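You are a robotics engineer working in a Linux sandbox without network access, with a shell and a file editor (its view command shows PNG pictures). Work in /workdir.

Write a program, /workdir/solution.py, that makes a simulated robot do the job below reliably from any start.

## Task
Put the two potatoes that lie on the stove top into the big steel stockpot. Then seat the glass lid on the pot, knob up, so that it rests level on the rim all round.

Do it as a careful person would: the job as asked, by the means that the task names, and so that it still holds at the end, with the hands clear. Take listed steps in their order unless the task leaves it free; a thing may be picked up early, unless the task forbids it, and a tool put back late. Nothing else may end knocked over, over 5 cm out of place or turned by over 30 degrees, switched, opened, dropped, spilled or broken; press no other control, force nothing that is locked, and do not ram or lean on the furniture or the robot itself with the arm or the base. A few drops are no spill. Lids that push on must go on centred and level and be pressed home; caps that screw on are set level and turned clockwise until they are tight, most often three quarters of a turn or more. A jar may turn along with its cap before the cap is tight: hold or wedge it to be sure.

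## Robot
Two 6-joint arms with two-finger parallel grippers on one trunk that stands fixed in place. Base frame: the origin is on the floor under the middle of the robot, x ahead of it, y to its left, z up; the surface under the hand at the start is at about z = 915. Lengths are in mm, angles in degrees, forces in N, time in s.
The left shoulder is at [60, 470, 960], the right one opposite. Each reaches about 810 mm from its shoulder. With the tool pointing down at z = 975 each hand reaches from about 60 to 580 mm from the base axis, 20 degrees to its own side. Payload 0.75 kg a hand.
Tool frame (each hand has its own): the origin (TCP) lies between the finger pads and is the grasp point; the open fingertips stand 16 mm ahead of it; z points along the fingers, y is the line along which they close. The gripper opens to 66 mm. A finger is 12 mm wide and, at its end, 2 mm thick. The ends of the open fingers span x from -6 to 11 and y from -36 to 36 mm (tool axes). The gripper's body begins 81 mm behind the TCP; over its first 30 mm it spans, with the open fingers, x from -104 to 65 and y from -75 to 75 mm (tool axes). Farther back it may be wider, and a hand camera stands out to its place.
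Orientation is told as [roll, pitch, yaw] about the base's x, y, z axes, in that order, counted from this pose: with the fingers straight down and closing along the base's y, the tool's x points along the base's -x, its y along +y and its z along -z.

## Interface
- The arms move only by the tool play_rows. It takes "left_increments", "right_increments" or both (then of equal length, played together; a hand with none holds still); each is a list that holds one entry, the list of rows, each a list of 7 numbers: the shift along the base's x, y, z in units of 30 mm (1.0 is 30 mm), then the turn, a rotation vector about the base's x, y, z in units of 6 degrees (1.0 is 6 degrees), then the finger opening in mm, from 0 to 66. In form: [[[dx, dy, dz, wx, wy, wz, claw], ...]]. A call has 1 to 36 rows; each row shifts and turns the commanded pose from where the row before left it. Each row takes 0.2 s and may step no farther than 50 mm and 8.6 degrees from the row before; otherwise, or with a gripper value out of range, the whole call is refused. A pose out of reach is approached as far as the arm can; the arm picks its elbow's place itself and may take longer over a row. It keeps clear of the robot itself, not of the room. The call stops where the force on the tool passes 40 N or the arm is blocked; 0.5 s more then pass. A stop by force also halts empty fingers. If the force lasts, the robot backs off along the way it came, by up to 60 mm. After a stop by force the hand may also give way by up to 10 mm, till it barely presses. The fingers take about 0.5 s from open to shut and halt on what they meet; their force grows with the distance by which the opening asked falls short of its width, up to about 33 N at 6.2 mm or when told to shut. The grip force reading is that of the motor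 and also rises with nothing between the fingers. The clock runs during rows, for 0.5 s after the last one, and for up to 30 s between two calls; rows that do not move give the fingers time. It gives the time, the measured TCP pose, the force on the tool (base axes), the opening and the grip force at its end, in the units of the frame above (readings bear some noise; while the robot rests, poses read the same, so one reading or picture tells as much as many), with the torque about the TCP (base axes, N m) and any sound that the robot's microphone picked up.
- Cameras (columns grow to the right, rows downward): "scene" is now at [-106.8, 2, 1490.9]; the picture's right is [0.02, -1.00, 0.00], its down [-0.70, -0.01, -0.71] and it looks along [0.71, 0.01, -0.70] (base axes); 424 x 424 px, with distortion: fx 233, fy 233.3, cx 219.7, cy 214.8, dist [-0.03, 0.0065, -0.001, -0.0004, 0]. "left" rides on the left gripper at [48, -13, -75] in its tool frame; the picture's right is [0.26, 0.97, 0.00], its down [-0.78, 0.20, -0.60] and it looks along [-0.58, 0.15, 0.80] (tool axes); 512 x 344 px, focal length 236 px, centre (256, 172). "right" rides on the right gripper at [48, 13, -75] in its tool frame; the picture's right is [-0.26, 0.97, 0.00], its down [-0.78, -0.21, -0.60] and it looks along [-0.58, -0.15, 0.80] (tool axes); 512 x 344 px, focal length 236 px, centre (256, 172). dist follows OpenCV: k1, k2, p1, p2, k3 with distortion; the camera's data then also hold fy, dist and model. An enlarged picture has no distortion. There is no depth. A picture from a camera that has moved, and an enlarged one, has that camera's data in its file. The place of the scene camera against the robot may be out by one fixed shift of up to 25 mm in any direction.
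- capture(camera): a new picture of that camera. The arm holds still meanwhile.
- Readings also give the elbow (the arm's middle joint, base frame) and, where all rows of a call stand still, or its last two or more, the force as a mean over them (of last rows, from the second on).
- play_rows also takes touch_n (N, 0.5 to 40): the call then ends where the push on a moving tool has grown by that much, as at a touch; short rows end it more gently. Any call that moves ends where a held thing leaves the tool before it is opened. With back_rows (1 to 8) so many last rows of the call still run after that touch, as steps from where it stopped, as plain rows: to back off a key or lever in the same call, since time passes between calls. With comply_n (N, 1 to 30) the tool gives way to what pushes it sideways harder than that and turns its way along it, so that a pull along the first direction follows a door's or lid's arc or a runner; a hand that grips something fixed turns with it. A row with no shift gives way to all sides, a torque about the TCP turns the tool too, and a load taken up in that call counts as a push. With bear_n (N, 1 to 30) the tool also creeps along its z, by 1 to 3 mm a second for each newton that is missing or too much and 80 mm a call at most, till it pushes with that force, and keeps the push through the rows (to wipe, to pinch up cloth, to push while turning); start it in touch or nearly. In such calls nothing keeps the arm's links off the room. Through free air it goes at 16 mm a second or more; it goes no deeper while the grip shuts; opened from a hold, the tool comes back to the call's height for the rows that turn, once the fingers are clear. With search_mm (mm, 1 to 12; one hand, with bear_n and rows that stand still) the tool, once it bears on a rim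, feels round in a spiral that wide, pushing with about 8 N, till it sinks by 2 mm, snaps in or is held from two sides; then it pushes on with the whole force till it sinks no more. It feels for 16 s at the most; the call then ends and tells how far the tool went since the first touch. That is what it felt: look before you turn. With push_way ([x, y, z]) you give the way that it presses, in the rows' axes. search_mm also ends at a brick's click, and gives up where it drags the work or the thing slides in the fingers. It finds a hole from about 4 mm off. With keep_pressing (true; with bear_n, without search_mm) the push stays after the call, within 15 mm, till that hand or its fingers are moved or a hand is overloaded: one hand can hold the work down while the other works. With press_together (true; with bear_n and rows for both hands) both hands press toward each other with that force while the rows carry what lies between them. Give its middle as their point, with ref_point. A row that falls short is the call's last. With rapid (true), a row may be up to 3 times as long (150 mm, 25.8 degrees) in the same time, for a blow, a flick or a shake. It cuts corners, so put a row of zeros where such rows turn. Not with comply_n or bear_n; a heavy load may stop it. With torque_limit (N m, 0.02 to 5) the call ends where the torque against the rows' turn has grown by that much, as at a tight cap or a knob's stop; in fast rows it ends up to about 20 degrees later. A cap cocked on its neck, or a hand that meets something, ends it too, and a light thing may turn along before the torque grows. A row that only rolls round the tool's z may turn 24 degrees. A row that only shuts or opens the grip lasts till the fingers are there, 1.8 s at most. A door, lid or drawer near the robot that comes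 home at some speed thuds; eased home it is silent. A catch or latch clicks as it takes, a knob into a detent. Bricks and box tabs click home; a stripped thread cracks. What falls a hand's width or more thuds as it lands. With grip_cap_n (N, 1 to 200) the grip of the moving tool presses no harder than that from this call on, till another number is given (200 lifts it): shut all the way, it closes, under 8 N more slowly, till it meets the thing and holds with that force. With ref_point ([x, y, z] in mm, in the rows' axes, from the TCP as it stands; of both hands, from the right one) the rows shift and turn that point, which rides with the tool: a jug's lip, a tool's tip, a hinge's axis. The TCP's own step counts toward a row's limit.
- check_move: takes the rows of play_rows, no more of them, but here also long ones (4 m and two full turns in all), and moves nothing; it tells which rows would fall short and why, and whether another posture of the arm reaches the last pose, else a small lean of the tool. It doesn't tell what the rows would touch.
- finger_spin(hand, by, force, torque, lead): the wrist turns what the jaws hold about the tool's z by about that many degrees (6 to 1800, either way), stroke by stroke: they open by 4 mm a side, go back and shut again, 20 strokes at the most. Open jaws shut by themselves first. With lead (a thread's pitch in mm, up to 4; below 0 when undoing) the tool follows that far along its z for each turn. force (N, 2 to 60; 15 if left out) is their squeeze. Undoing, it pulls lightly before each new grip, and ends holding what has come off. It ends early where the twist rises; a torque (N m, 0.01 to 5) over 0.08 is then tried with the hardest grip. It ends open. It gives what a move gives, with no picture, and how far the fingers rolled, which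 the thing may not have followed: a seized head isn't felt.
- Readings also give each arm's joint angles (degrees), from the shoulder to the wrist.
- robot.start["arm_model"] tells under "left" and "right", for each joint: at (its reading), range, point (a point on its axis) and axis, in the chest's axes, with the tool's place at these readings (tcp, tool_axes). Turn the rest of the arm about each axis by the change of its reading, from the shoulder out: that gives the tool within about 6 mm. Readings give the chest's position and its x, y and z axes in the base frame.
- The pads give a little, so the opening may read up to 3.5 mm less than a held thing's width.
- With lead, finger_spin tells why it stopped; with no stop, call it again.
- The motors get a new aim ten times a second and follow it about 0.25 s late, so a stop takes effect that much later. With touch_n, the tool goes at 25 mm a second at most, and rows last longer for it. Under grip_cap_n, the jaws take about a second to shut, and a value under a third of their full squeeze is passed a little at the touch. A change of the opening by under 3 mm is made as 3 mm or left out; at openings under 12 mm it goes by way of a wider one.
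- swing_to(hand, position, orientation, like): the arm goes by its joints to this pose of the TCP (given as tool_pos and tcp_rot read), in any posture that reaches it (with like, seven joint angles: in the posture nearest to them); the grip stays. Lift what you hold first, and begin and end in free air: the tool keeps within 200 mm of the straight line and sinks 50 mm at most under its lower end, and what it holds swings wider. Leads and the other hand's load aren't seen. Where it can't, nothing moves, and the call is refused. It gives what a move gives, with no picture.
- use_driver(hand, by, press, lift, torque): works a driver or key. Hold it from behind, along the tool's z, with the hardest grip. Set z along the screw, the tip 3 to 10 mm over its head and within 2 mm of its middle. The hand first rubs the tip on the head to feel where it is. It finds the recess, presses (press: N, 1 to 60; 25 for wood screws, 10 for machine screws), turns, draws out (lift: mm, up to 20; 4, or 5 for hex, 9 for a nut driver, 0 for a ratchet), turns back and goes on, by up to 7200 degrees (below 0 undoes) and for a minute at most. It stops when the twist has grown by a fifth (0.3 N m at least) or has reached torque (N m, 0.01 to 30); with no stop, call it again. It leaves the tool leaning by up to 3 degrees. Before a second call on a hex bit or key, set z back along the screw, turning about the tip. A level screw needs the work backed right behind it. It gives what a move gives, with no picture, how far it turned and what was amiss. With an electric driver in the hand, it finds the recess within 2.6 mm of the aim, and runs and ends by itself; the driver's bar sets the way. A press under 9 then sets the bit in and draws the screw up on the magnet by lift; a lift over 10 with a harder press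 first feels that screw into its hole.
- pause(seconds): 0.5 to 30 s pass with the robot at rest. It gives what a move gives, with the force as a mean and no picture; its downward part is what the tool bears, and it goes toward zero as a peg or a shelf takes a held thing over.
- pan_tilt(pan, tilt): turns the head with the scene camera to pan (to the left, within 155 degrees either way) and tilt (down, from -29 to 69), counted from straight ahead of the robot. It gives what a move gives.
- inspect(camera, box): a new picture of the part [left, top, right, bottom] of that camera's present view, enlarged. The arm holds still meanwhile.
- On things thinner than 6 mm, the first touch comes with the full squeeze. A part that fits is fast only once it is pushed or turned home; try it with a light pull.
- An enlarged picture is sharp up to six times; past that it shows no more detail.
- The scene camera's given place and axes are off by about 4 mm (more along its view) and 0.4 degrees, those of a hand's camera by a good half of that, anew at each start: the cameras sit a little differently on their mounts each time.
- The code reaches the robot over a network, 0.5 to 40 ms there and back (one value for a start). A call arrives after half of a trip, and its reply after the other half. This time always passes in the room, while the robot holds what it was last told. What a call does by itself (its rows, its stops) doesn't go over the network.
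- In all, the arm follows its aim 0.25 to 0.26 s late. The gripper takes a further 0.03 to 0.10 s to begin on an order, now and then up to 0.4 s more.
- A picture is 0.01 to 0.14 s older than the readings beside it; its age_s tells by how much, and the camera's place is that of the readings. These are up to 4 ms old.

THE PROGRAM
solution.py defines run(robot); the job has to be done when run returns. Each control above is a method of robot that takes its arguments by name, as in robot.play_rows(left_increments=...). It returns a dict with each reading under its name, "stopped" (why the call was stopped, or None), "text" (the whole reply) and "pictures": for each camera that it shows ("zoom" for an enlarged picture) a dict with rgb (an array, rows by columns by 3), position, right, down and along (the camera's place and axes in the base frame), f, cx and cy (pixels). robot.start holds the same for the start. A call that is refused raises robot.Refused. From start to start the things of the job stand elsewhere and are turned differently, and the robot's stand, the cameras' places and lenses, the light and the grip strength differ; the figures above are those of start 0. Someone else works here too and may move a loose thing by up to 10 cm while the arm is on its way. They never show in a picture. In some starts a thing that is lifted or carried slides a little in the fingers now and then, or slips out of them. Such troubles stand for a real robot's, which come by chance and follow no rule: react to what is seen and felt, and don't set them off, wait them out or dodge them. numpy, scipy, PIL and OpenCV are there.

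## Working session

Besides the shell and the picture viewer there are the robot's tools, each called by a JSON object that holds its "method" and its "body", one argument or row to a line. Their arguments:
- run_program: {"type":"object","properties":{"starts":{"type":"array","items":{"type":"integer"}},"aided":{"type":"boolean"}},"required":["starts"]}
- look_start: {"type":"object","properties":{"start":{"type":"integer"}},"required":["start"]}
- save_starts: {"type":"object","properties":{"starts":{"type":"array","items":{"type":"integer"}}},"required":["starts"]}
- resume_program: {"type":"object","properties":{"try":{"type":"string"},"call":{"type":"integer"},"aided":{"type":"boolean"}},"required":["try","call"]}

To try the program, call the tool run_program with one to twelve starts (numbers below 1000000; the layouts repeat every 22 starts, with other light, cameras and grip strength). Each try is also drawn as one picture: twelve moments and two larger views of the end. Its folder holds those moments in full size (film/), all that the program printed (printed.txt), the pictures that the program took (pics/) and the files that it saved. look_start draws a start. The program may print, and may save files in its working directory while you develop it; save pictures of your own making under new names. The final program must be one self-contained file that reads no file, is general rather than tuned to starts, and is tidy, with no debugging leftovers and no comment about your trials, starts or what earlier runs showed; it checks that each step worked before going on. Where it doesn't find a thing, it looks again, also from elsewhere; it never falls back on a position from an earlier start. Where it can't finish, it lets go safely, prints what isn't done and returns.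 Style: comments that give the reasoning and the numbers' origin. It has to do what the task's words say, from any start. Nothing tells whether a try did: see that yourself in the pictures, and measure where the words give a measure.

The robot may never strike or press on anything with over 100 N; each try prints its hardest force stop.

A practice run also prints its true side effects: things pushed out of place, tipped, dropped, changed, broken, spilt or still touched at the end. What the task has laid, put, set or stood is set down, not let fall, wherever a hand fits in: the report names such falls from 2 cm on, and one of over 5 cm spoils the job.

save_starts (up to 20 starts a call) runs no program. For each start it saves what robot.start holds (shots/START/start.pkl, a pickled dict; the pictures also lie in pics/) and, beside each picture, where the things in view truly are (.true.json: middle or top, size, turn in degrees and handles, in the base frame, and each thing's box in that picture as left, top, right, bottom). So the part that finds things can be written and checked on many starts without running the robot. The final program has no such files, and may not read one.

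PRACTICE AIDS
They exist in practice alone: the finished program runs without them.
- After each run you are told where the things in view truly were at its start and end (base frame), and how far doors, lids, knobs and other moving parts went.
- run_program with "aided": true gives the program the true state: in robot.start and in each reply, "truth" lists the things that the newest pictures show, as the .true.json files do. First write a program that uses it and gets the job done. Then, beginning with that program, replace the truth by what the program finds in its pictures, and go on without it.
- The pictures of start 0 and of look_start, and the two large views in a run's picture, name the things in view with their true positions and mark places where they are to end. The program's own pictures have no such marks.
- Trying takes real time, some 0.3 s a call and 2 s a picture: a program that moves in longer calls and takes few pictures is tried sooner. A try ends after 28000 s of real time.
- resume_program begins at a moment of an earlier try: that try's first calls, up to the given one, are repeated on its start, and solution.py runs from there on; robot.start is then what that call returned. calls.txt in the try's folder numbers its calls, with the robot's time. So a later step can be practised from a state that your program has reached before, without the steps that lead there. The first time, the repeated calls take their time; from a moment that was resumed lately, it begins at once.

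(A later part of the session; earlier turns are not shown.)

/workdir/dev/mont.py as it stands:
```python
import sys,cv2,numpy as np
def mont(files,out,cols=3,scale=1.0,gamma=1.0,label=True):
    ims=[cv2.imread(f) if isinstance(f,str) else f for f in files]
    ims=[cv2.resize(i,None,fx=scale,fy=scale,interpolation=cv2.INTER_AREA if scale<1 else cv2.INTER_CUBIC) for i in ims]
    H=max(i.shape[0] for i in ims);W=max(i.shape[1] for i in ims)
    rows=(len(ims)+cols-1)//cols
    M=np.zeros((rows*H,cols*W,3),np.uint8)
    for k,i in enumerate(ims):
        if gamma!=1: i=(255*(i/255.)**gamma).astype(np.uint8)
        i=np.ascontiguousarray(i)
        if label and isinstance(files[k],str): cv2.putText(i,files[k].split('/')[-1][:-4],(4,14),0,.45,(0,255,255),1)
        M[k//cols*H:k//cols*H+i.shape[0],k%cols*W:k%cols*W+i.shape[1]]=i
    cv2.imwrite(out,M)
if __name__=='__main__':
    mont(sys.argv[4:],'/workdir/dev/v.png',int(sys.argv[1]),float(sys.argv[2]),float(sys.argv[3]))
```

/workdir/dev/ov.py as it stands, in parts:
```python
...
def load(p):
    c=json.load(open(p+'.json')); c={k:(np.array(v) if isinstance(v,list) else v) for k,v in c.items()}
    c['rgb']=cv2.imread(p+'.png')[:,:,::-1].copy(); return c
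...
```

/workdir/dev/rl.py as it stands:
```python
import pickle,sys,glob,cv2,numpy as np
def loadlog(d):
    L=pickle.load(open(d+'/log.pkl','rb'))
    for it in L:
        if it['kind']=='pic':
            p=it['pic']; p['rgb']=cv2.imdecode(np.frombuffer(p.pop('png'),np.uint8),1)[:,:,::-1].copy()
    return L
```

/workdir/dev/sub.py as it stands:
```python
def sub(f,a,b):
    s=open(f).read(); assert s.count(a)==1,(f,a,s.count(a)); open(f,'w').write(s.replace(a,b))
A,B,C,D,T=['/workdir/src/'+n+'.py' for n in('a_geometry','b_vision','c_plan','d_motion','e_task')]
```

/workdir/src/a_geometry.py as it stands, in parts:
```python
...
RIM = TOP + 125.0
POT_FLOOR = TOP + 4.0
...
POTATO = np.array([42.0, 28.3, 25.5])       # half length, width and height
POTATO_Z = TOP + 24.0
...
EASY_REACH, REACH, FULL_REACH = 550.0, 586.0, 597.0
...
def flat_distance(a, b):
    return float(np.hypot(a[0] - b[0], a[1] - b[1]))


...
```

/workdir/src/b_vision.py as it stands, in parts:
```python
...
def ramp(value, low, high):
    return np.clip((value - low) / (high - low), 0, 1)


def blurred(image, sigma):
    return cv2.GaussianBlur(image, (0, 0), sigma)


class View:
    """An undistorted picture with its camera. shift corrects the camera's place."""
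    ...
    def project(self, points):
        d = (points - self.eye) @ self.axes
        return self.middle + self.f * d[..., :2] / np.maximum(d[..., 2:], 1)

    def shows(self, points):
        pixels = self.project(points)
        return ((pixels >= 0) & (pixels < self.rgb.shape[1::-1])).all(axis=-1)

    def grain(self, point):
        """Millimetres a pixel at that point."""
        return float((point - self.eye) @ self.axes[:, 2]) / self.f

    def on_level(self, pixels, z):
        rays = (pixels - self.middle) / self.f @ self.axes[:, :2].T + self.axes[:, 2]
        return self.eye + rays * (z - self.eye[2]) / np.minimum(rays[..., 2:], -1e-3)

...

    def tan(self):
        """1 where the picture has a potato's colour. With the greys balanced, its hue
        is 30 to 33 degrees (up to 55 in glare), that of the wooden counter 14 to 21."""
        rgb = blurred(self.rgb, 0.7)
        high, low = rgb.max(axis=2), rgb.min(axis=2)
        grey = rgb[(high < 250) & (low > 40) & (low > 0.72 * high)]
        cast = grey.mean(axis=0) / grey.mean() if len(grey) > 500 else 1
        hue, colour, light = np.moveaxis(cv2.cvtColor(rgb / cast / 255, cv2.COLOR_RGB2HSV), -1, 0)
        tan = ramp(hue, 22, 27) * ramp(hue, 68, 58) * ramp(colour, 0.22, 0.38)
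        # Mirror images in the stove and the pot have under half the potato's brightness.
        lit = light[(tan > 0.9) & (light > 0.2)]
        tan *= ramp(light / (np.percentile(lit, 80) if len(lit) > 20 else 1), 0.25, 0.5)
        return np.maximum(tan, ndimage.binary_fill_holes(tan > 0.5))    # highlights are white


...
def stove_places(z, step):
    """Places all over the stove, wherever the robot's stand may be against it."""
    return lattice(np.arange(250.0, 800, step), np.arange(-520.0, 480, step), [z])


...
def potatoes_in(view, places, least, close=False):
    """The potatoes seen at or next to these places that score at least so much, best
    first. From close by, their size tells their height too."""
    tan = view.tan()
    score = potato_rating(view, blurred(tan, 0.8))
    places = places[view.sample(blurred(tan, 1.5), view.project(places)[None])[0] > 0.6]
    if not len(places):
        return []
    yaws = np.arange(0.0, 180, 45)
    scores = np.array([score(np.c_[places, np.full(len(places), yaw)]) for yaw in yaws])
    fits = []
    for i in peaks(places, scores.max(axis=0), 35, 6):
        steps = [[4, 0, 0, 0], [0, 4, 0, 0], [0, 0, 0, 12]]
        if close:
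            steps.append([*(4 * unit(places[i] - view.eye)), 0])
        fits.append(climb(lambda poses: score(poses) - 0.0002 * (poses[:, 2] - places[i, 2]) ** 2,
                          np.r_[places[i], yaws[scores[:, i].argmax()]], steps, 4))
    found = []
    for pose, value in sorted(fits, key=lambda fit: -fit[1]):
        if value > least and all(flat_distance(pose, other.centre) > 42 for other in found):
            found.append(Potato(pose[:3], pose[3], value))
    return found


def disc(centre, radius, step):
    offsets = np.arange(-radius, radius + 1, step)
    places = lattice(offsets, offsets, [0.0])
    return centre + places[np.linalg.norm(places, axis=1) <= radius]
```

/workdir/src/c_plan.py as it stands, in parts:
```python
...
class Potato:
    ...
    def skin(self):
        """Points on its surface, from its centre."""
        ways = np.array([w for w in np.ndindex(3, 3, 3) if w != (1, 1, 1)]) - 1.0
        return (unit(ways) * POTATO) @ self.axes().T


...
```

```bash
cd /workdir
ls dev; cat > dev/expo.py <<'E'
import sys,glob,pickle
exec(open('dev/rl.py').read())
for f in 'a_geometry b_vision c_plan'.split(): exec(open(f'src/{f}.py').read())
rows=[]
for d in sorted(glob.glob('runs/01[2-7]_*')+glob.glob('runs/021_*')+glob.glob('runs/026_*')):
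    try: L=pickle.load(open(d+'/log.pkl','rb'))
    except Exception: continue
    P=[it for it in L if it['kind']=='pic' and it['cam']=='right' and it['tag']=='take_potato' and not it['zoom']]
    Z=[it for it in L if it['kind']=='pic' and it['zoom'] and it['tag']=='take_potato']
    if not P or not Z: continue
    o=[]
    for it in (P[0],P[min(3,len(P)-1)],Z[0]):
        p=it['pic']; rgb=cv2.imdecode(np.frombuffer(p['png'],np.uint8),1)[:,:,::-1]
        v=View(dict(p,rgb=rgb)); tcp=np.array(it['read']['right_tool_pos'])
        T=[t for t in it['truth'] if t['name']=='potato']
        if not T: o.append((0,0,0)); continue
        c=np.array(min(T,key=lambda t:flat_distance(t['centre'],tcp))['centre'])
        u,w=v.project(c).astype(int); o.append(tuple(int(x) for x in np.median(rgb[max(w-6,0):w+7,max(u-6,0):u+7].reshape(-1,3),axis=0)))
    rows.append((d[5:],*o))
rows.sort(key=lambda r:sum(r[1]))
for r in rows[:6]+rows[len(rows)//2:len(rows)//2+2]+rows[-12:]: print(*r)
print(len(rows)); z=sorted(rows,key=lambda r:sum(r[3])); print([(r[0],r[3]) for r in z[:3]+z[-5:]])
E
python dev/expo.py
```

```text
aided.py
build.sh
cache
cache_lid.py
drops.py
ev_lid.py
exp1.py
fitk.py
fitk2.py
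fitk3.py
gripgeo.py
jl.py
lay.py
lib0.py
lidscores.py
logtail.py
m0.png
m12.png
mont.py
moves.py
ov.py
rl.py
show.py
slide.py
slipstat.py
solution_clean_025.py
src_021
steep.py
stopcorr.py
stops.py
stops2.py
stops3.py
sub.py
sum.py
t.py
t1.py
t2.py
t3.py
t4.py
tail_fault.py
tail_high.py
tail_probe.py
tail_setup.py
tcover.py
tlay.py
tlid.py
tlid2.py
tmc.py
tnodrop.py
tpick.py
tplan.py
tspan.py
v.png
v0.py
vt.py
021_start4017 (143, 94, 50) (158, 106, 56) (214, 165, 100)
012_start1 (154, 99, 52) (160, 107, 58) (179, 124, 70)
017_start3005 (166, 113, 59) (192, 134, 71) (208, 137, 70)
014_start13 (169, 121, 66) (186, 137, 75) (179, 129, 70)
016_start2003 (181, 131, 69) (201, 153, 81) (122, 84, 40)
015_start1005 (176, 134, 74) (187, 145, 82) (170, 119, 60)
016_start2008 (203, 158, 107) (138, 99, 56) (161, 112, 58)
013_start5 (212, 162, 99) (103, 75, 44) (186, 130, 66)
014_start18 (223, 176, 122) (172, 130, 79) (132, 96, 55)
013_start7 (241, 179, 104) (230, 168, 95) (94, 64, 32)
021_start4025 (243, 178, 110) (210, 147, 79) (189, 138, 75)
017_start3006 (236, 180, 116) (155, 108, 61) (237, 166, 94)
021_start4024 (253, 182, 97) (255, 188, 103) (146, 94, 45)
015_start1004 (235, 182, 118) (124, 89, 50) (204, 154, 90)
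021_start4007 (253, 182, 101) (233, 168, 91) (179, 122, 67)
021_start4009 (246, 190, 113) (150, 106, 61) (195, 138, 77)
013_start6 (237, 193, 136) (186, 137, 78) (151, 107, 58)
016_start2007 (255, 199, 118) (191, 120, 64) (203, 143, 73)
017_start3010 (255, 198, 119) (200, 150, 84) (168, 127, 76)
026_start5017 (255, 255, 198) (255, 255, 193) (162, 119, 66)
72
[('021_start4012', (58, 40, 18)), ('013_start7', (94, 64, 32)), ('016_start2003', (122, 84, 40)), ('017_start3006', (237, 166, 94)), ('015_start1003', (235, 174, 100)), ('016_start2022', (237, 184, 124)), ('016_start2023', (243, 186, 118)), ('017_start3007', (239, 200, 148))]
```

{"method": "save_starts", "body": {
  "starts": [6000,6001,6002,6003,6004,6005,6006,6007,6008,6009,6010,6011,6012,6013,6014,6015,6016,6017,6018,6019]
}}

```text
shots/6000: start.pkl, pics/000_scene.true.json, pics/000_right.true.json, pics/000_left.true.json
shots/6001: start.pkl, pics/000_scene.true.json, pics/000_right.true.json, pics/000_left.true.json
shots/6002: start.pkl, pics/000_scene.true.json, pics/000_right.true.json, pics/000_left.true.json
shots/6003: start.pkl, pics/000_scene.true.json, pics/000_right.true.json, pics/000_left.true.json
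shots/6004: start.pkl, pics/000_scene.true.json, pics/000_right.true.json, pics/000_left.true.json
shots/6005: start.pkl, pics/000_scene.true.json, pics/000_right.true.json, pics/000_left.true.json
shots/6006: start.pkl, pics/000_scene.true.json, pics/000_right.true.json, pics/000_left.true.json
shots/6007: start.pkl, pics/000_scene.true.json, pics/000_right.true.json, pics/000_left.true.json
shots/6008: start.pkl, pics/000_scene.true.json, pics/000_right.true.json, pics/000_left.true.json
shots/6009: start.pkl, pics/000_scene.true.json, pics/000_right.true.json, pics/000_left.true.json
shots/6010: start.pkl, pics/000_scene.true.json, pics/000_right.true.json, pics/000_left.true.json
shots/6011: start.pkl, pics/000_scene.true.json, pics/000_right.true.json, pics/000_left.true.json
shots/6012: start.pkl, pics/000_scene.true.json, pics/000_right.true.json, pics/000_left.true.json
shots/6013: start.pkl, pics/000_scene.true.json, pics/000_right.true.json, pics/000_left.true.json
shots/6014: start.pkl, pics/000_scene.true.json, pics/000_right.true.json, pics/000_left.true.json
shots/6015: start.pkl, pics/000_scene.true.json, pics/000_right.true.json, pics/000_left.true.json
shots/6016: start.pkl, pics/000_scene.true.json, pics/000_right.true.json, pics/000_left.true.json
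shots/6017: start.pkl, pics/000_scene.true.json, pics/000_right.true.json, pics/000_left.true.json
shots/6018: start.pkl, pics/000_scene.true.json, pics/000_right.true.json, pics/000_left.true.json
shots/6019: start.pkl, pics/000_scene.true.json, pics/000_right.true.json, pics/000_left.true.json
```

```bash
cd /workdir && python dev/mont.py 3 0.8 1 runs/025_start5017/pics/000_{scene,left,right}.png shots/1/pics/000_{scene,left,right}.png runs/021_start4012/pics/000_{scene,left,right}.png
```

```text
(no output)
```

View /workdir/dev/v.png

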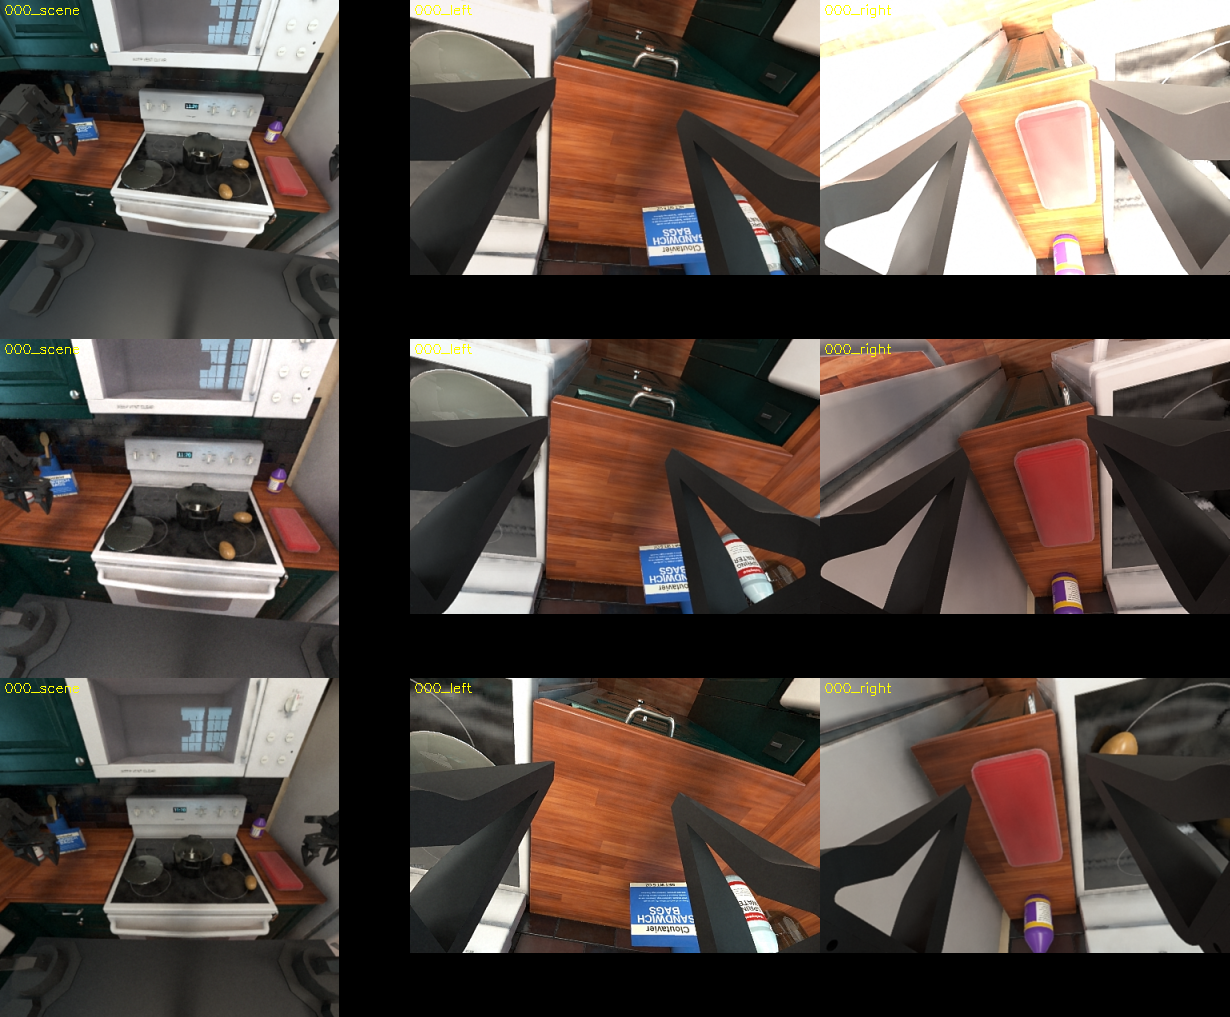

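{"method": "save_starts", "body": {
  "starts": [6020,6021,6022,6023,6024,6025,6026,6027,6028,6029,6030,6031,6032,6033,6034,6035,6036,6037,6038,6039]
}}

```text
shots/6020: start.pkl, pics/000_scene.true.json, pics/000_right.true.json, pics/000_left.true.json
shots/6021: start.pkl, pics/000_scene.true.json, pics/000_right.true.json, pics/000_left.true.json
shots/6022: start.pkl, pics/000_scene.true.json, pics/000_right.true.json, pics/000_left.true.json
shots/6023: start.pkl, pics/000_scene.true.json, pics/000_right.true.json, pics/000_left.true.json
shots/6024: start.pkl, pics/000_scene.true.json, pics/000_right.true.json, pics/000_left.true.json
shots/6025: start.pkl, pics/000_scene.true.json, pics/000_right.true.json, pics/000_left.true.json
shots/6026: start.pkl, pics/000_scene.true.json, pics/000_right.true.json, pics/000_left.true.json
shots/6027: start.pkl, pics/000_scene.true.json, pics/000_right.true.json, pics/000_left.true.json
shots/6028: start.pkl, pics/000_scene.true.json, pics/000_right.true.json, pics/000_left.true.json
shots/6029: start.pkl, pics/000_scene.true.json, pics/000_right.true.json, pics/000_left.true.json
shots/6030: start.pkl, pics/000_scene.true.json, pics/000_right.true.json, pics/000_left.true.json
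shots/6031: start.pkl, pics/000_scene.true.json, pics/000_right.true.json, pics/000_left.true.json
shots/6032: start.pkl, pics/000_scene.true.json, pics/000_right.true.json, pics/000_left.true.json
shots/6033: start.pkl, pics/000_scene.true.json, pics/000_right.true.json, pics/000_left.true.json
shots/6034: start.pkl, pics/000_scene.true.json, pics/000_right.true.json, pics/000_left.true.json
shots/6035: start.pkl, pics/000_scene.true.json, pics/000_right.true.json, pics/000_left.true.json
shots/6036: start.pkl, pics/000_scene.true.json, pics/000_right.true.json, pics/000_left.true.json
shots/6037: start.pkl, pics/000_scene.true.json, pics/000_right.true.json, pics/000_left.true.json
shots/6038: start.pkl, pics/000_scene.true.json, pics/000_right.true.json, pics/000_left.true.json
shots/6039: start.pkl, pics/000_scene.true.json, pics/000_right.true.json, pics/000_left.true.json
```

{"method": "save_starts", "body": {
  "starts": [6040,6041,6042,6043,6044,6045,6046,6047,6048,6049,6050,6051,6052,6053,6054,6055,6056,6057,6058,6059]
}}

```text
shots/6040: start.pkl, pics/000_scene.true.json, pics/000_right.true.json, pics/000_left.true.json
shots/6041: start.pkl, pics/000_scene.true.json, pics/000_right.true.json, pics/000_left.true.json
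shots/6042: start.pkl, pics/000_scene.true.json, pics/000_right.true.json, pics/000_left.true.json
shots/6043: start.pkl, pics/000_scene.true.json, pics/000_right.true.json, pics/000_left.true.json
shots/6044: start.pkl, pics/000_scene.true.json, pics/000_right.true.json, pics/000_left.true.json
shots/6045: start.pkl, pics/000_scene.true.json, pics/000_right.true.json, pics/000_left.true.json
shots/6046: start.pkl, pics/000_scene.true.json, pics/000_right.true.json, pics/000_left.true.json
shots/6047: start.pkl, pics/000_scene.true.json, pics/000_right.true.json, pics/000_left.true.json
shots/6048: start.pkl, pics/000_scene.true.json, pics/000_right.true.json, pics/000_left.true.json
shots/6049: start.pkl, pics/000_scene.true.json, pics/000_right.true.json, pics/000_left.true.json
shots/6050: start.pkl, pics/000_scene.true.json, pics/000_right.true.json, pics/000_left.true.json
shots/6051: start.pkl, pics/000_scene.true.json, pics/000_right.true.json, pics/000_left.true.json
shots/6052: start.pkl, pics/000_scene.true.json, pics/000_right.true.json, pics/000_left.true.json
shots/6053: start.pkl, pics/000_scene.true.json, pics/000_right.true.json, pics/000_left.true.json
shots/6054: start.pkl, pics/000_scene.true.json, pics/000_right.true.json, pics/000_left.true.json
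shots/6055: start.pkl, pics/000_scene.true.json, pics/000_right.true.json, pics/000_left.true.json
shots/6056: start.pkl, pics/000_scene.true.json, pics/000_right.true.json, pics/000_left.true.json
shots/6057: start.pkl, pics/000_scene.true.json, pics/000_right.true.json, pics/000_left.true.json
shots/6058: start.pkl, pics/000_scene.true.json, pics/000_right.true.json, pics/000_left.true.json
shots/6059: start.pkl, pics/000_scene.true.json, pics/000_right.true.json, pics/000_left.true.json
```

{"method": "save_starts", "body": {
  "starts": [6060,6061,6062,6063,6064,6065,6066,6067,6068,6069,6070,6071,6072,6073,6074,6075,6076,6077,6078,6079]
}}

```text
shots/6060: start.pkl, pics/000_scene.true.json, pics/000_right.true.json, pics/000_left.true.json
shots/6061: start.pkl, pics/000_scene.true.json, pics/000_right.true.json, pics/000_left.true.json
shots/6062: start.pkl, pics/000_scene.true.json, pics/000_right.true.json, pics/000_left.true.json
shots/6063: start.pkl, pics/000_scene.true.json, pics/000_right.true.json, pics/000_left.true.json
shots/6064: start.pkl, pics/000_scene.true.json, pics/000_right.true.json, pics/000_left.true.json
shots/6065: start.pkl, pics/000_scene.true.json, pics/000_right.true.json, pics/000_left.true.json
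shots/6066: start.pkl, pics/000_scene.true.json, pics/000_right.true.json, pics/000_left.true.json
shots/6067: start.pkl, pics/000_scene.true.json, pics/000_right.true.json, pics/000_left.true.json
shots/6068: start.pkl, pics/000_scene.true.json, pics/000_right.true.json, pics/000_left.true.json
shots/6069: start.pkl, pics/000_scene.true.json, pics/000_right.true.json, pics/000_left.true.json
shots/6070: start.pkl, pics/000_scene.true.json, pics/000_right.true.json, pics/000_left.true.json
shots/6071: start.pkl, pics/000_scene.true.json, pics/000_right.true.json, pics/000_left.true.json
shots/6072: start.pkl, pics/000_scene.true.json, pics/000_right.true.json, pics/000_left.true.json
shots/6073: start.pkl, pics/000_scene.true.json, pics/000_right.true.json, pics/000_left.true.json
shots/6074: start.pkl, pics/000_scene.true.json, pics/000_right.true.json, pics/000_left.true.json
shots/6075: start.pkl, pics/000_scene.true.json, pics/000_right.true.json, pics/000_left.true.json
shots/6076: start.pkl, pics/000_scene.true.json, pics/000_right.true.json, pics/000_left.true.json
shots/6077: start.pkl, pics/000_scene.true.json, pics/000_right.true.json, pics/000_left.true.json
shots/6078: start.pkl, pics/000_scene.true.json, pics/000_right.true.json, pics/000_left.true.json
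shots/6079: start.pkl, pics/000_scene.true.json, pics/000_right.true.json, pics/000_left.true.json
```

{"method": "save_starts", "body": {
  "starts": [6080,6081,6082,6083,6084,6085,6086,6087,6088,6089,6090,6091,6092,6093,6094,6095,6096,6097,6098,6099]
}}

```text
shots/6080: start.pkl, pics/000_scene.true.json, pics/000_right.true.json, pics/000_left.true.json
shots/6081: start.pkl, pics/000_scene.true.json, pics/000_right.true.json, pics/000_left.true.json
shots/6082: start.pkl, pics/000_scene.true.json, pics/000_right.true.json, pics/000_left.true.json
shots/6083: start.pkl, pics/000_scene.true.json, pics/000_right.true.json, pics/000_left.true.json
shots/6084: start.pkl, pics/000_scene.true.json, pics/000_right.true.json, pics/000_left.true.json
shots/6085: start.pkl, pics/000_scene.true.json, pics/000_right.true.json, pics/000_left.true.json
shots/6086: start.pkl, pics/000_scene.true.json, pics/000_right.true.json, pics/000_left.true.json
shots/6087: start.pkl, pics/000_scene.true.json, pics/000_right.true.json, pics/000_left.true.json
shots/6088: start.pkl, pics/000_scene.true.json, pics/000_right.true.json, pics/000_left.true.json
shots/6089: start.pkl, pics/000_scene.true.json, pics/000_right.true.json, pics/000_left.true.json
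shots/6090: start.pkl, pics/000_scene.true.json, pics/000_right.true.json, pics/000_left.true.json
shots/6091: start.pkl, pics/000_scene.true.json, pics/000_right.true.json, pics/000_left.true.json
shots/6092: start.pkl, pics/000_scene.true.json, pics/000_right.true.json, pics/000_left.true.json
shots/6093: start.pkl, pics/000_scene.true.json, pics/000_right.true.json, pics/000_left.true.json
shots/6094: start.pkl, pics/000_scene.true.json, pics/000_right.true.json, pics/000_left.true.json
shots/6095: start.pkl, pics/000_scene.true.json, pics/000_right.true.json, pics/000_left.true.json
shots/6096: start.pkl, pics/000_scene.true.json, pics/000_right.true.json, pics/000_left.true.json
shots/6097: start.pkl, pics/000_scene.true.json, pics/000_right.true.json, pics/000_left.true.json
shots/6098: start.pkl, pics/000_scene.true.json, pics/000_right.true.json, pics/000_left.true.json
shots/6099: start.pkl, pics/000_scene.true.json, pics/000_right.true.json, pics/000_left.true.json
```

```bash
cd /workdir && cat > dev/expo2.py <<'E'
import glob,cv2,numpy as np,re
S={}
for d in glob.glob('shots/*')+sorted(glob.glob('runs/*')):
    s=int(re.findall(r'\d+$',d)[0])
    if s in S or not glob.glob(d+'/pics/000_left.png'): continue
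    S[s]={c:cv2.imread(f'{d}/pics/000_{c}.png') for c in('scene','left','right')}
print(len(S))
for c in('scene','left','right'):
    m=sorted((float(np.median(S[s][c].mean(2))),s,float((S[s][c].min(2)>250).mean())) for s in S)
    print(c,' '.join('%d:%.0f'%(s,v) for v,s,k in m[:7]),'| med %.0f |'%m[len(m)//2][0],' '.join('%d:%.0f(%.2f)'%(s,v,k) for v,s,k in m[-9:]))
    def cast(im):
        im=im.reshape(-1,3).astype(float); k=(im.max(1)<250); r=im[k].mean(0); return r[2]/r[0]
    m=sorted((cast(S[s][c]),s) for s in S); print('  R/B',' '.join('%d:%.2f'%(s,v) for v,s in m[:4]+m[len(m)//2:len(m)//2+1]+m[-4:]))
    def sharp(im):
        g=im.mean(2).astype(np.float32); return cv2.Laplacian(cv2.GaussianBlur(g,(0,0),1),-1).std()/cv2.Laplacian(cv2.GaussianBlur(g,(0,0),3),-1).std()
    m=sorted((sharp(S[s][c]),s) for s in S); print('  sharp',' '.join('%d:%.2f'%(s,v) for v,s in m[:5]+m[len(m)//2:len(m)//2+1]+m[-4:]))
E
python dev/expo2.py
```

```text
198
scene 26:41 6037:48 0:50 4012:50 1012:52 6099:53 9:56 | med 69 | 32:83(0.02) 5026:83(0.07) 6056:84(0.04) 2022:85(0.02) 3002:85(0.04) 3009:89(0.06) 3006:91(0.06) 36:97(0.13) 6008:126(0.20)
  R/B 14:0.91 6066:0.96 18:0.99 6092:1.00 6039:1.16 6014:1.31 6040:1.32 6067:1.36 26:1.42
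  sharp 6096:4.24 3:4.24 5019:4.24 6092:4.25 3011:4.27 3007:4.81 3012:5.45 6082:5.47 6032:5.47 4017:5.50
left 4010:41 10:46 5022:46 5026:46 6034:49 6060:49 6073:53 | med 72 | 3009:89(0.05) 6025:89(0.02) 2007:89(0.03) 4021:90(0.05) 6030:90(0.06) 6046:91(0.05) 5016:92(0.04) 31:97(0.03) 6067:97(0.05)
  R/B 32:1.30 2008:1.31 6066:1.34 1003:1.35 5018:1.66 4008:1.93 6040:1.95 6076:1.96 6032:2.08
  sharp 32:3.66 6065:3.77 35:3.85 6042:3.90 6022:3.92 6018:5.45 2011:7.02 2022:7.20 5020:7.20 6091:7.49
right 2011:49 6091:51 6099:52 6037:53 6047:53 3011:54 6033:54 | med 79 | 6034:100(0.03) 6012:101(0.02) 6089:101(0.02) 4021:103(0.02) 6041:104(0.06) 6082:106(0.02) 6035:107(0.04) 6063:109(0.05) 5017:224(0.36)
  R/B 18:1.14 6018:1.15 5:1.16 6080:1.17 2011:1.39 6016:1.64 6000:1.65 2007:1.67 6040:1.70
  sharp 9:3.34 6013:3.42 1008:3.44 6083:3.45 1001:3.52 6098:4.71 4025:5.67 15:5.80 4009:5.84 3011:5.91
```

```bash
cd /workdir
cat > dev/cache_pot.py <<'E'
import sys,glob,pickle
exec(open('dev/rl.py').read())
for f in 'a_geometry b_vision c_plan'.split(): exec(open(f'src/{f}.py').read())
out=[]
for d in sorted(glob.glob('runs/01[67]_*')+glob.glob('runs/021_*')):
    L=pickle.load(open(d+'/log.pkl','rb'))
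    for it in L:
        if it['kind']!='pic' or it['tag'] not in('take_potato','sight','look_into_pot','views') or not it['truth']: continue
        p=it['pic']; rgb=cv2.imdecode(np.frombuffer(p['png'],np.uint8),1)[:,:,::-1]
        v=View(dict(p,rgb=rgb)); tcp=np.array(it['read']['right_tool_pos'])
        T=[np.array(t['centre']) for t in it['truth'] if t['name']=='potato']
        if not T: continue
        if it['tag']=='views':
            if not it['zoom']: continue
            places=stove_places(POTATO_Z,6.); places=places[v.shows(places)]; least=0.5; close=False; kind='wide'
        elif it['tag']=='look_into_pot':
            pot=[t for t in it['truth'] if t['name']=='stockpot']
            if not pot: continue
            places=disc(np.r_[pot[0]['centre'][:2],POT_FLOOR+25.5],86,5.); least=0.45; close=False; kind='inpot'
        else:
            c=min(T,key=lambda t:flat_distance(t,tcp)); places=disc(c,40,5.); least=0.5; close=not it['zoom']; kind='head' if it['zoom'] else 'far' if tcp[2]>1060 else 'mid' if tcp[2]>965 else 'near'
        ref=potatoes_in(v,places,least,close)
        out.append(dict(d=d,pic=p,kind=kind,places=places.astype(np.float32),least=least,close=close,ref=[(q.centre,q.yaw,q.score) for q in ref],T=T))
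pickle.dump(out,open('dev/cache/potato.pkl','wb'))
import collections; print(collections.Counter(o['kind'] for o in out))
E
python dev/cache_pot.py
cat > dev/ev_pot.py <<'E'
import sys,pickle
from multiprocessing import Pool
for f in 'a_geometry b_vision c_plan'.split(): exec(open(f'src/{f}.py').read())
C=pickle.load(open('dev/cache/potato.pkl','rb'))
def view(o,g):
    rgb=cv2.imdecode(np.frombuffer(o['pic']['png'],np.uint8),1)[:,:,::-1]
    return View(dict(o['pic'],rgb=np.clip(rgb.astype(float)*g,0,255).astype(np.uint8)))
def one(a):
    i,g=a; o=C[i]; r=potatoes_in(view(o,g),o['places'].astype(float),o['least'],o['close'])
    res=[]
    for c,yaw,s in o['ref']:
        if min(flat_distance(c,t) for t in o['T'])>45: continue
        q=min(r,key=lambda q:flat_distance(q.centre,c),default=None)
        res.append(None if q is None or flat_distance(q.centre,c)>25 else (flat_distance(q.centre,c),abs(q.centre[2]-c[2]),abs((q.yaw-yaw+90)%180-90),q.score))
    ph=sum(min(flat_distance(q.centre,t) for t in o['T'])>45 for q in r)
    return i,res,ph
if __name__=='__main__':
  step=int(sys.argv[1])
  with Pool(2) as P:
    for g in map(float,sys.argv[2:]):
        R=P.map(one,[(i,g) for i in range(0,len(C),step)])
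        for kind in('wide','head','far','mid','near','inpot'):
            X=[r for r in R if C[r[0]]['kind']==kind]; a=[x for r in X for x in r[1]]; ok=np.array([x for x in a if x]).reshape(-1,4)
            pc=lambda k,q:np.percentile(ok[:,k],q).round(2 if k==3 else 1) if len(ok) else ''
            print(g,kind.ljust(5),'n',len(a),'missed',len(a)-len(ok),'phantom',sum(r[2] for r in X),'xy',pc(0,[50,90,100]),'z',pc(1,[50,90,100]),'yaw',pc(2,[50,90]),'score',pc(3,[0,10,50]), [r[0] for r in X if r[2] or None in r[1] or any(x and x[0]>6 for x in r[1])][:5])
E
time python dev/ev_pot.py 2 1 1.5 2 3
```

```text
Counter({'wide': 234, 'mid': 156, 'inpot': 73, 'head': 72, 'far': 72, 'near': 72})
1.0 wide  n 175 missed 0 phantom 81 xy [0. 0. 0.] z [0. 0. 0.] yaw [0. 0.] score [0.52 0.6  0.78] [8, 16, 18, 28, 46]
1.0 head  n 45 missed 0 phantom 0 xy [0. 0. 0.] z [0. 0. 0.] yaw [0. 0.] score [0.84 0.86 0.93] []
1.0 far   n 27 missed 0 phantom 0 xy [0. 0. 0.] z [0. 0. 0.] yaw [0. 0.] score [0.68 0.76 0.91] []
1.0 mid   n 79 missed 0 phantom 0 xy [0. 0. 0.] z [0. 0. 0.] yaw [0. 0.] score [0.69 0.89 0.93] []
1.0 near  n 43 missed 0 phantom 0 xy [0. 0. 0.] z [0. 0. 0.] yaw [0. 0.] score [0.73 0.88 0.93] []
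1.0 inpot n 44 missed 0 phantom 0 xy [0. 0. 0.] z [0. 0. 0.] yaw [0. 0.] score [0.51 0.61 0.73] []
1.5 wide  n 175 missed 1 phantom 79 xy [0.5 1.1 3.5] z [0. 0. 0.] yaw [1.5 3. ] score [0.5  0.57 0.77] [8, 16, 28, 36, 46]
1.5 head  n 45 missed 0 phantom 0 xy [0.5 1.1 3.5] z [0. 0. 0.] yaw [0.  1.5] score [0.68 0.87 0.94] []
1.5 far   n 27 missed 7 phantom 0 xy [0.6 1.4 1.8] z [2.2 3.1 6.4] yaw [0.  1.5] score [0.55 0.74 0.9 ] [210, 378, 396, 416, 474]
1.5 mid   n 79 missed 10 phantom 0 xy [0.5 1.7 6.6] z [0.7 2.5 5.6] yaw [0.  1.5] score [0.5  0.67 0.92] [42, 50, 60, 68, 192]
1.5 near  n 43 missed 2 phantom 0 xy [0.4 1.4 5.3] z [0.3 1.6 6.4] yaw [1.5 4.5] score [0.51 0.76 0.92] [608, 648]
1.5 inpot n 44 missed 1 phantom 0 xy [0.5 0.7 1.4] z [0. 0. 0.] yaw [1.5 1.5] score [0.5  0.61 0.72] [486]
2.0 wide  n 175 missed 18 phantom 118 xy [ 1.  3. 15.] z [0. 0. 0.] yaw [3.  7.5] score [0.5  0.55 0.72] [0, 8, 16, 18, 28]
2.0 head  n 45 missed 21 phantom 0 xy [0.5 1.4 1.6] z [0. 0. 0.] yaw [1.5 4. ] score [0.5  0.58 0.92] [30, 58, 66, 180, 190]
2.0 far   n 27 missed 21 phantom 0 xy [0.8 2.7 2.9] z [2.7 4.9 5.9] yaw [1.5 2.2] score [0.53 0.6  0.85] [98, 116, 124, 142, 210]
2.0 mid   n 79 missed 47 phantom 0 xy [1.3 4.1 7.1] z [ 1.6  3.6 10.7] yaw [1.5 5.9] score [0.54 0.56 0.88] [4, 42, 50, 60, 68]
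2.0 near  n 43 missed 14 phantom 0 xy [ 1.2  4.9 11.9] z [ 0.9  7.  14.8] yaw [ 3.  12.3] score [0.55 0.64 0.86] [6, 14, 44, 52, 62]
2.0 inpot n 44 missed 9 phantom 0 xy [ 0.7  2.  12.5] z [0. 0. 0.] yaw [1.5 4.5] score [0.56 0.59 0.68] [204, 214, 390, 400, 478]
3.0 wide  n 175 missed 127 phantom 65 xy [ 4.1 10.5 18. ] z [0. 0. 0.] yaw [11.2 47.7] score [0.5  0.51 0.56] [0, 8, 16, 18, 20]
3.0 head  n 45 missed 44 phantom 0 xy [0. 0. 0.] z [0. 0. 0.] yaw [1.5 1.5] score [0.91 0.91 0.91] [2, 10, 22, 30, 40]
3.0 far   n 27 missed 27 phantom 0 xy  z  yaw  score  [98, 106, 116, 124, 134]
3.0 mid   n 79 missed 77 phantom 0 xy [17.7 18.5 18.7] z [21.2 24.7 25.6] yaw [12.8 15.8] score [0.53 0.54 0.6 ] [4, 12, 24, 32, 42]
3.0 near  n 43 missed 36 phantom 0 xy [ 2.9  9.6 17.2] z [ 1.4 10.4 22.1] yaw [ 4.5 20.7] score [0.52 0.56 0.68] [6, 14, 26, 34, 44]
3.0 inpot n 44 missed 37 phantom 4 xy [ 2.5 11.7 23.4] z [0. 0. 0.] yaw [ 3.  29.4] score [0.48 0.5  0.53] [90, 102, 110, 120, 128]
real	0m37.742s
user	1m8.686s
sys	0m4.313s
```

```bash
cd /workdir && cp -r src dev/src_025 && python - <<'E'
exec(open('dev/sub.py').read())
sub(B,'''    def tan(self):
        """1 where the picture has a potato's colour. With the greys balanced, its hue
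        is 30 to 33 degrees (up to 55 in glare), that of the wooden counter 14 to 21."""
''','''    def tan(self, size):
        """1 where the picture has a potato's colour. With the greys balanced, its hue is
        30 to 33 degrees, that of the wooden counter 14 to 21. size: its half width in pixels."""
''')
sub(B,'''        return np.maximum(tan, ndimage.binary_fill_holes(tan > 0.5))    # highlights are white
''','''        # Overexposed, a potato turns yellow and then white; white that isn't next to such
        # yellow is the enamel or a lamp.
        glare = ramp(rgb[..., :2].min(axis=2), 225, 250)
        yellow = glare * ramp(rgb[..., 2], 225, 200)
        share = blurred(yellow, 0.5 * size) / (blurred(glare, 0.5 * size) + 0.01)
        tan = np.maximum.reduce([tan, yellow, glare * ramp(share, 0.02, 0.1)])
        return np.maximum(tan, ndimage.binary_fill_holes(tan > 0.5))    # highlights are white
''')
sub(B,"    tan = view.tan()\n","    tan = view.tan(POTATO[1] / np.clip(view.grain(places.mean(axis=0)), 0.3, None))\n")
s=open('dev/ev_pot.py').read()
s=s.replace("    ph=sum(min(flat_distance(q.centre,t) for t in o['T'])>45 for q in r)","""    v=view(o,1)
    if o['kind']=='wide': r=[q for q in r if flat_distance(q.centre,o['pot'])>120 and flat_distance(v.on_level(v.project(q.centre),RIM),o['pot'])>95]
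    ph=sum(min(flat_distance(q.centre,t) for t in o['T'])>45 for q in r)""")
open('dev/ev_pot.py','w').write(s)
s=open('dev/cache_pot.py').read()
s=s.replace("T=T))","T=T,pot=next((t['centre'] for t in it['truth'] if t['name']=='stockpot'),[0,0,0])))").replace("f'src/{f}.py'","f'dev/src_025/{f}.py'")
open('dev/cache_pot.py','w').write(s)
E
python dev/cache_pot.py; time python dev/ev_pot.py 2 1 1.5 2 3
```

```text
Counter({'wide': 234, 'mid': 156, 'inpot': 73, 'head': 72, 'far': 72, 'near': 72})
1.0 wide  n 175 missed 0 phantom 0 xy [0.  0.  0.5] z [0. 0. 0.] yaw [0. 0.] score [0.52 0.6  0.78] []
1.0 head  n 45 missed 0 phantom 0 xy [0. 0. 0.] z [0. 0. 0.] yaw [0. 0.] score [0.84 0.86 0.93] []
1.0 far   n 27 missed 0 phantom 0 xy [0.  0.4 0.9] z [0.  0.5 1.5] yaw [0. 0.] score [0.69 0.82 0.9 ] []
1.0 mid   n 79 missed 0 phantom 0 xy [0.  0.2 7.5] z [ 0.   0.2 12. ] yaw [0. 0.] score [0.76 0.88 0.93] [42]
1.0 near  n 43 missed 0 phantom 0 xy [0.  0.3 5.1] z [0.  0.1 3.3] yaw [0. 0.] score [0.78 0.87 0.93] []
1.0 inpot n 44 missed 0 phantom 0 xy [0. 0. 0.] z [0. 0. 0.] yaw [0. 0.] score [0.51 0.61 0.73] []
1.5 wide  n 175 missed 1 phantom 3 xy [0.5 1.1 3.5] z [0. 0. 0.] yaw [1.5 3. ] score [0.5  0.57 0.76] [36, 318, 326, 334]
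1.5 head  n 45 missed 0 phantom 0 xy [0.5 1.8 4.1] z [0. 0. 0.] yaw [0. 3.] score [0.78 0.85 0.93] []
1.5 far   n 27 missed 0 phantom 0 xy [0.8 1.7 3.9] z [2.2 3.2 4.9] yaw [0. 3.] score [0.59 0.69 0.88] []
1.5 mid   n 79 missed 0 phantom 0 xy [ 0.4  1.2 10.6] z [ 0.8  2.4 12. ] yaw [0. 3.] score [0.66 0.78 0.92] [42, 380, 476]
1.5 near  n 43 missed 0 phantom 0 xy [0.4 0.9 5.4] z [0.3 0.7 3.8] yaw [1.5 3. ] score [0.71 0.8  0.92] []
1.5 inpot n 44 missed 1 phantom 0 xy [0.5 0.9 1.4] z [0. 0. 0.] yaw [1.5 1.5] score [0.5  0.61 0.71] [486]
2.0 wide  n 175 missed 5 phantom 54 xy [1.1 3.  5.7] z [0. 0. 0.] yaw [3.  7.5] score [0.5  0.58 0.71] [0, 8, 16, 18, 36]
2.0 head  n 45 missed 0 phantom 0 xy [1.  3.  4.6] z [0. 0. 0.] yaw [1.5 6. ] score [0.68 0.74 0.93] []
2.0 far   n 27 missed 0 phantom 0 xy [1.4 2.5 3.6] z [2.9 5.5 6.5] yaw [1.5 4.5] score [0.64 0.68 0.86] []
2.0 mid   n 79 missed 0 phantom 0 xy [0.9 2.1 5.8] z [ 1.3  3.2 10.8] yaw [1.5 4.5] score [0.61 0.74 0.89] []
2.0 near  n 43 missed 0 phantom 0 xy [0.6 1.9 7. ] z [0.5 2.1 4.7] yaw [1.5 6. ] score [0.63 0.71 0.88] [222]
2.0 inpot n 44 missed 3 phantom 0 xy [ 0.7  2.1 12.5] z [0. 0. 0.] yaw [1.5 6. ] score [0.54 0.59 0.64] [478, 486, 636]
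3.0 wide  n 175 missed 41 phantom 33 xy [ 2.8  6.6 14.6] z [0. 0. 0.] yaw [ 9.  20.1] score [0.5  0.53 0.62] [28, 36, 46, 54, 64]
3.0 head  n 45 missed 2 phantom 0 xy [1.4 2.5 4.3] z [0. 0. 0.] yaw [3.  4.5] score [0.63 0.69 0.87] [328, 594]
3.0 far   n 27 missed 5 phantom 0 xy [ 3.1  7.3 21.4] z [ 5.4  7.4 15. ] yaw [2.2 8.9] score [0.51 0.53 0.76] [218, 378, 396, 424, 434]
3.0 mid   n 79 missed 4 phantom 1 xy [ 1.8  8.7 20.7] z [ 2.2  5.8 13.2] yaw [ 3. 18.] score [0.51 0.6  0.76] [4, 42, 154, 192, 302]
3.0 near  n 43 missed 0 phantom 0 xy [ 1.3  8.1 21.8] z [ 1.3 10.3 19.7] yaw [ 3.  19.2] score [0.56 0.65 0.8 ] [44, 62, 146, 184, 222]
3.0 inpot n 44 missed 18 phantom 1 xy [ 1.8  5.8 20. ] z [0. 0. 0.] yaw [ 3.8 21.8] score [0.45 0.47 0.52] [120, 128, 204, 214, 306]
real	0m57.232s
user	1m45.486s
sys	0m6.884s
```

```bash
cd /workdir && cat > dev/sh_pot.py <<'E'
exec(open('dev/ev_pot.py').read().split("if __name__")[0])
ims=[]
for a in sys.argv[1:]:
    i,g=a.split(':'); o=C[int(i)]; v=view(o,float(g)); pl=o['places'].astype(float)
    r=potatoes_in(v,pl,0.35,o['close']); t=v.tan(POTATO[1]/max(v.grain(pl.mean(0)),.3))
    im=v.rgb.astype(np.uint8).copy(); m=np.dstack([t*255]*3).astype(np.uint8)
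    for q in r:
        h=cv2.convexHull(v.project(q.centre+q.skin()).astype(np.int32))
        for x in(im,m): cv2.polylines(x,[h],True,(0,90,255),1)
        cv2.putText(m,'%.2f'%q.score,tuple(int(c) for c in v.project(q.centre)+[10,0]),0,0.5,(255,0,0),1)
    cv2.putText(m,a,(5,15),0,0.5,(255,255,0),1)
    ims.append(np.vstack([cv2.resize(x,(400,330)) for x in(im,m)]))
cv2.imwrite('dev/v.png',np.hstack(ims)[:,:,::-1])
E
python dev/sh_pot.py 0:2 18:2 378:3 44:3
```

```text
(no output)
```

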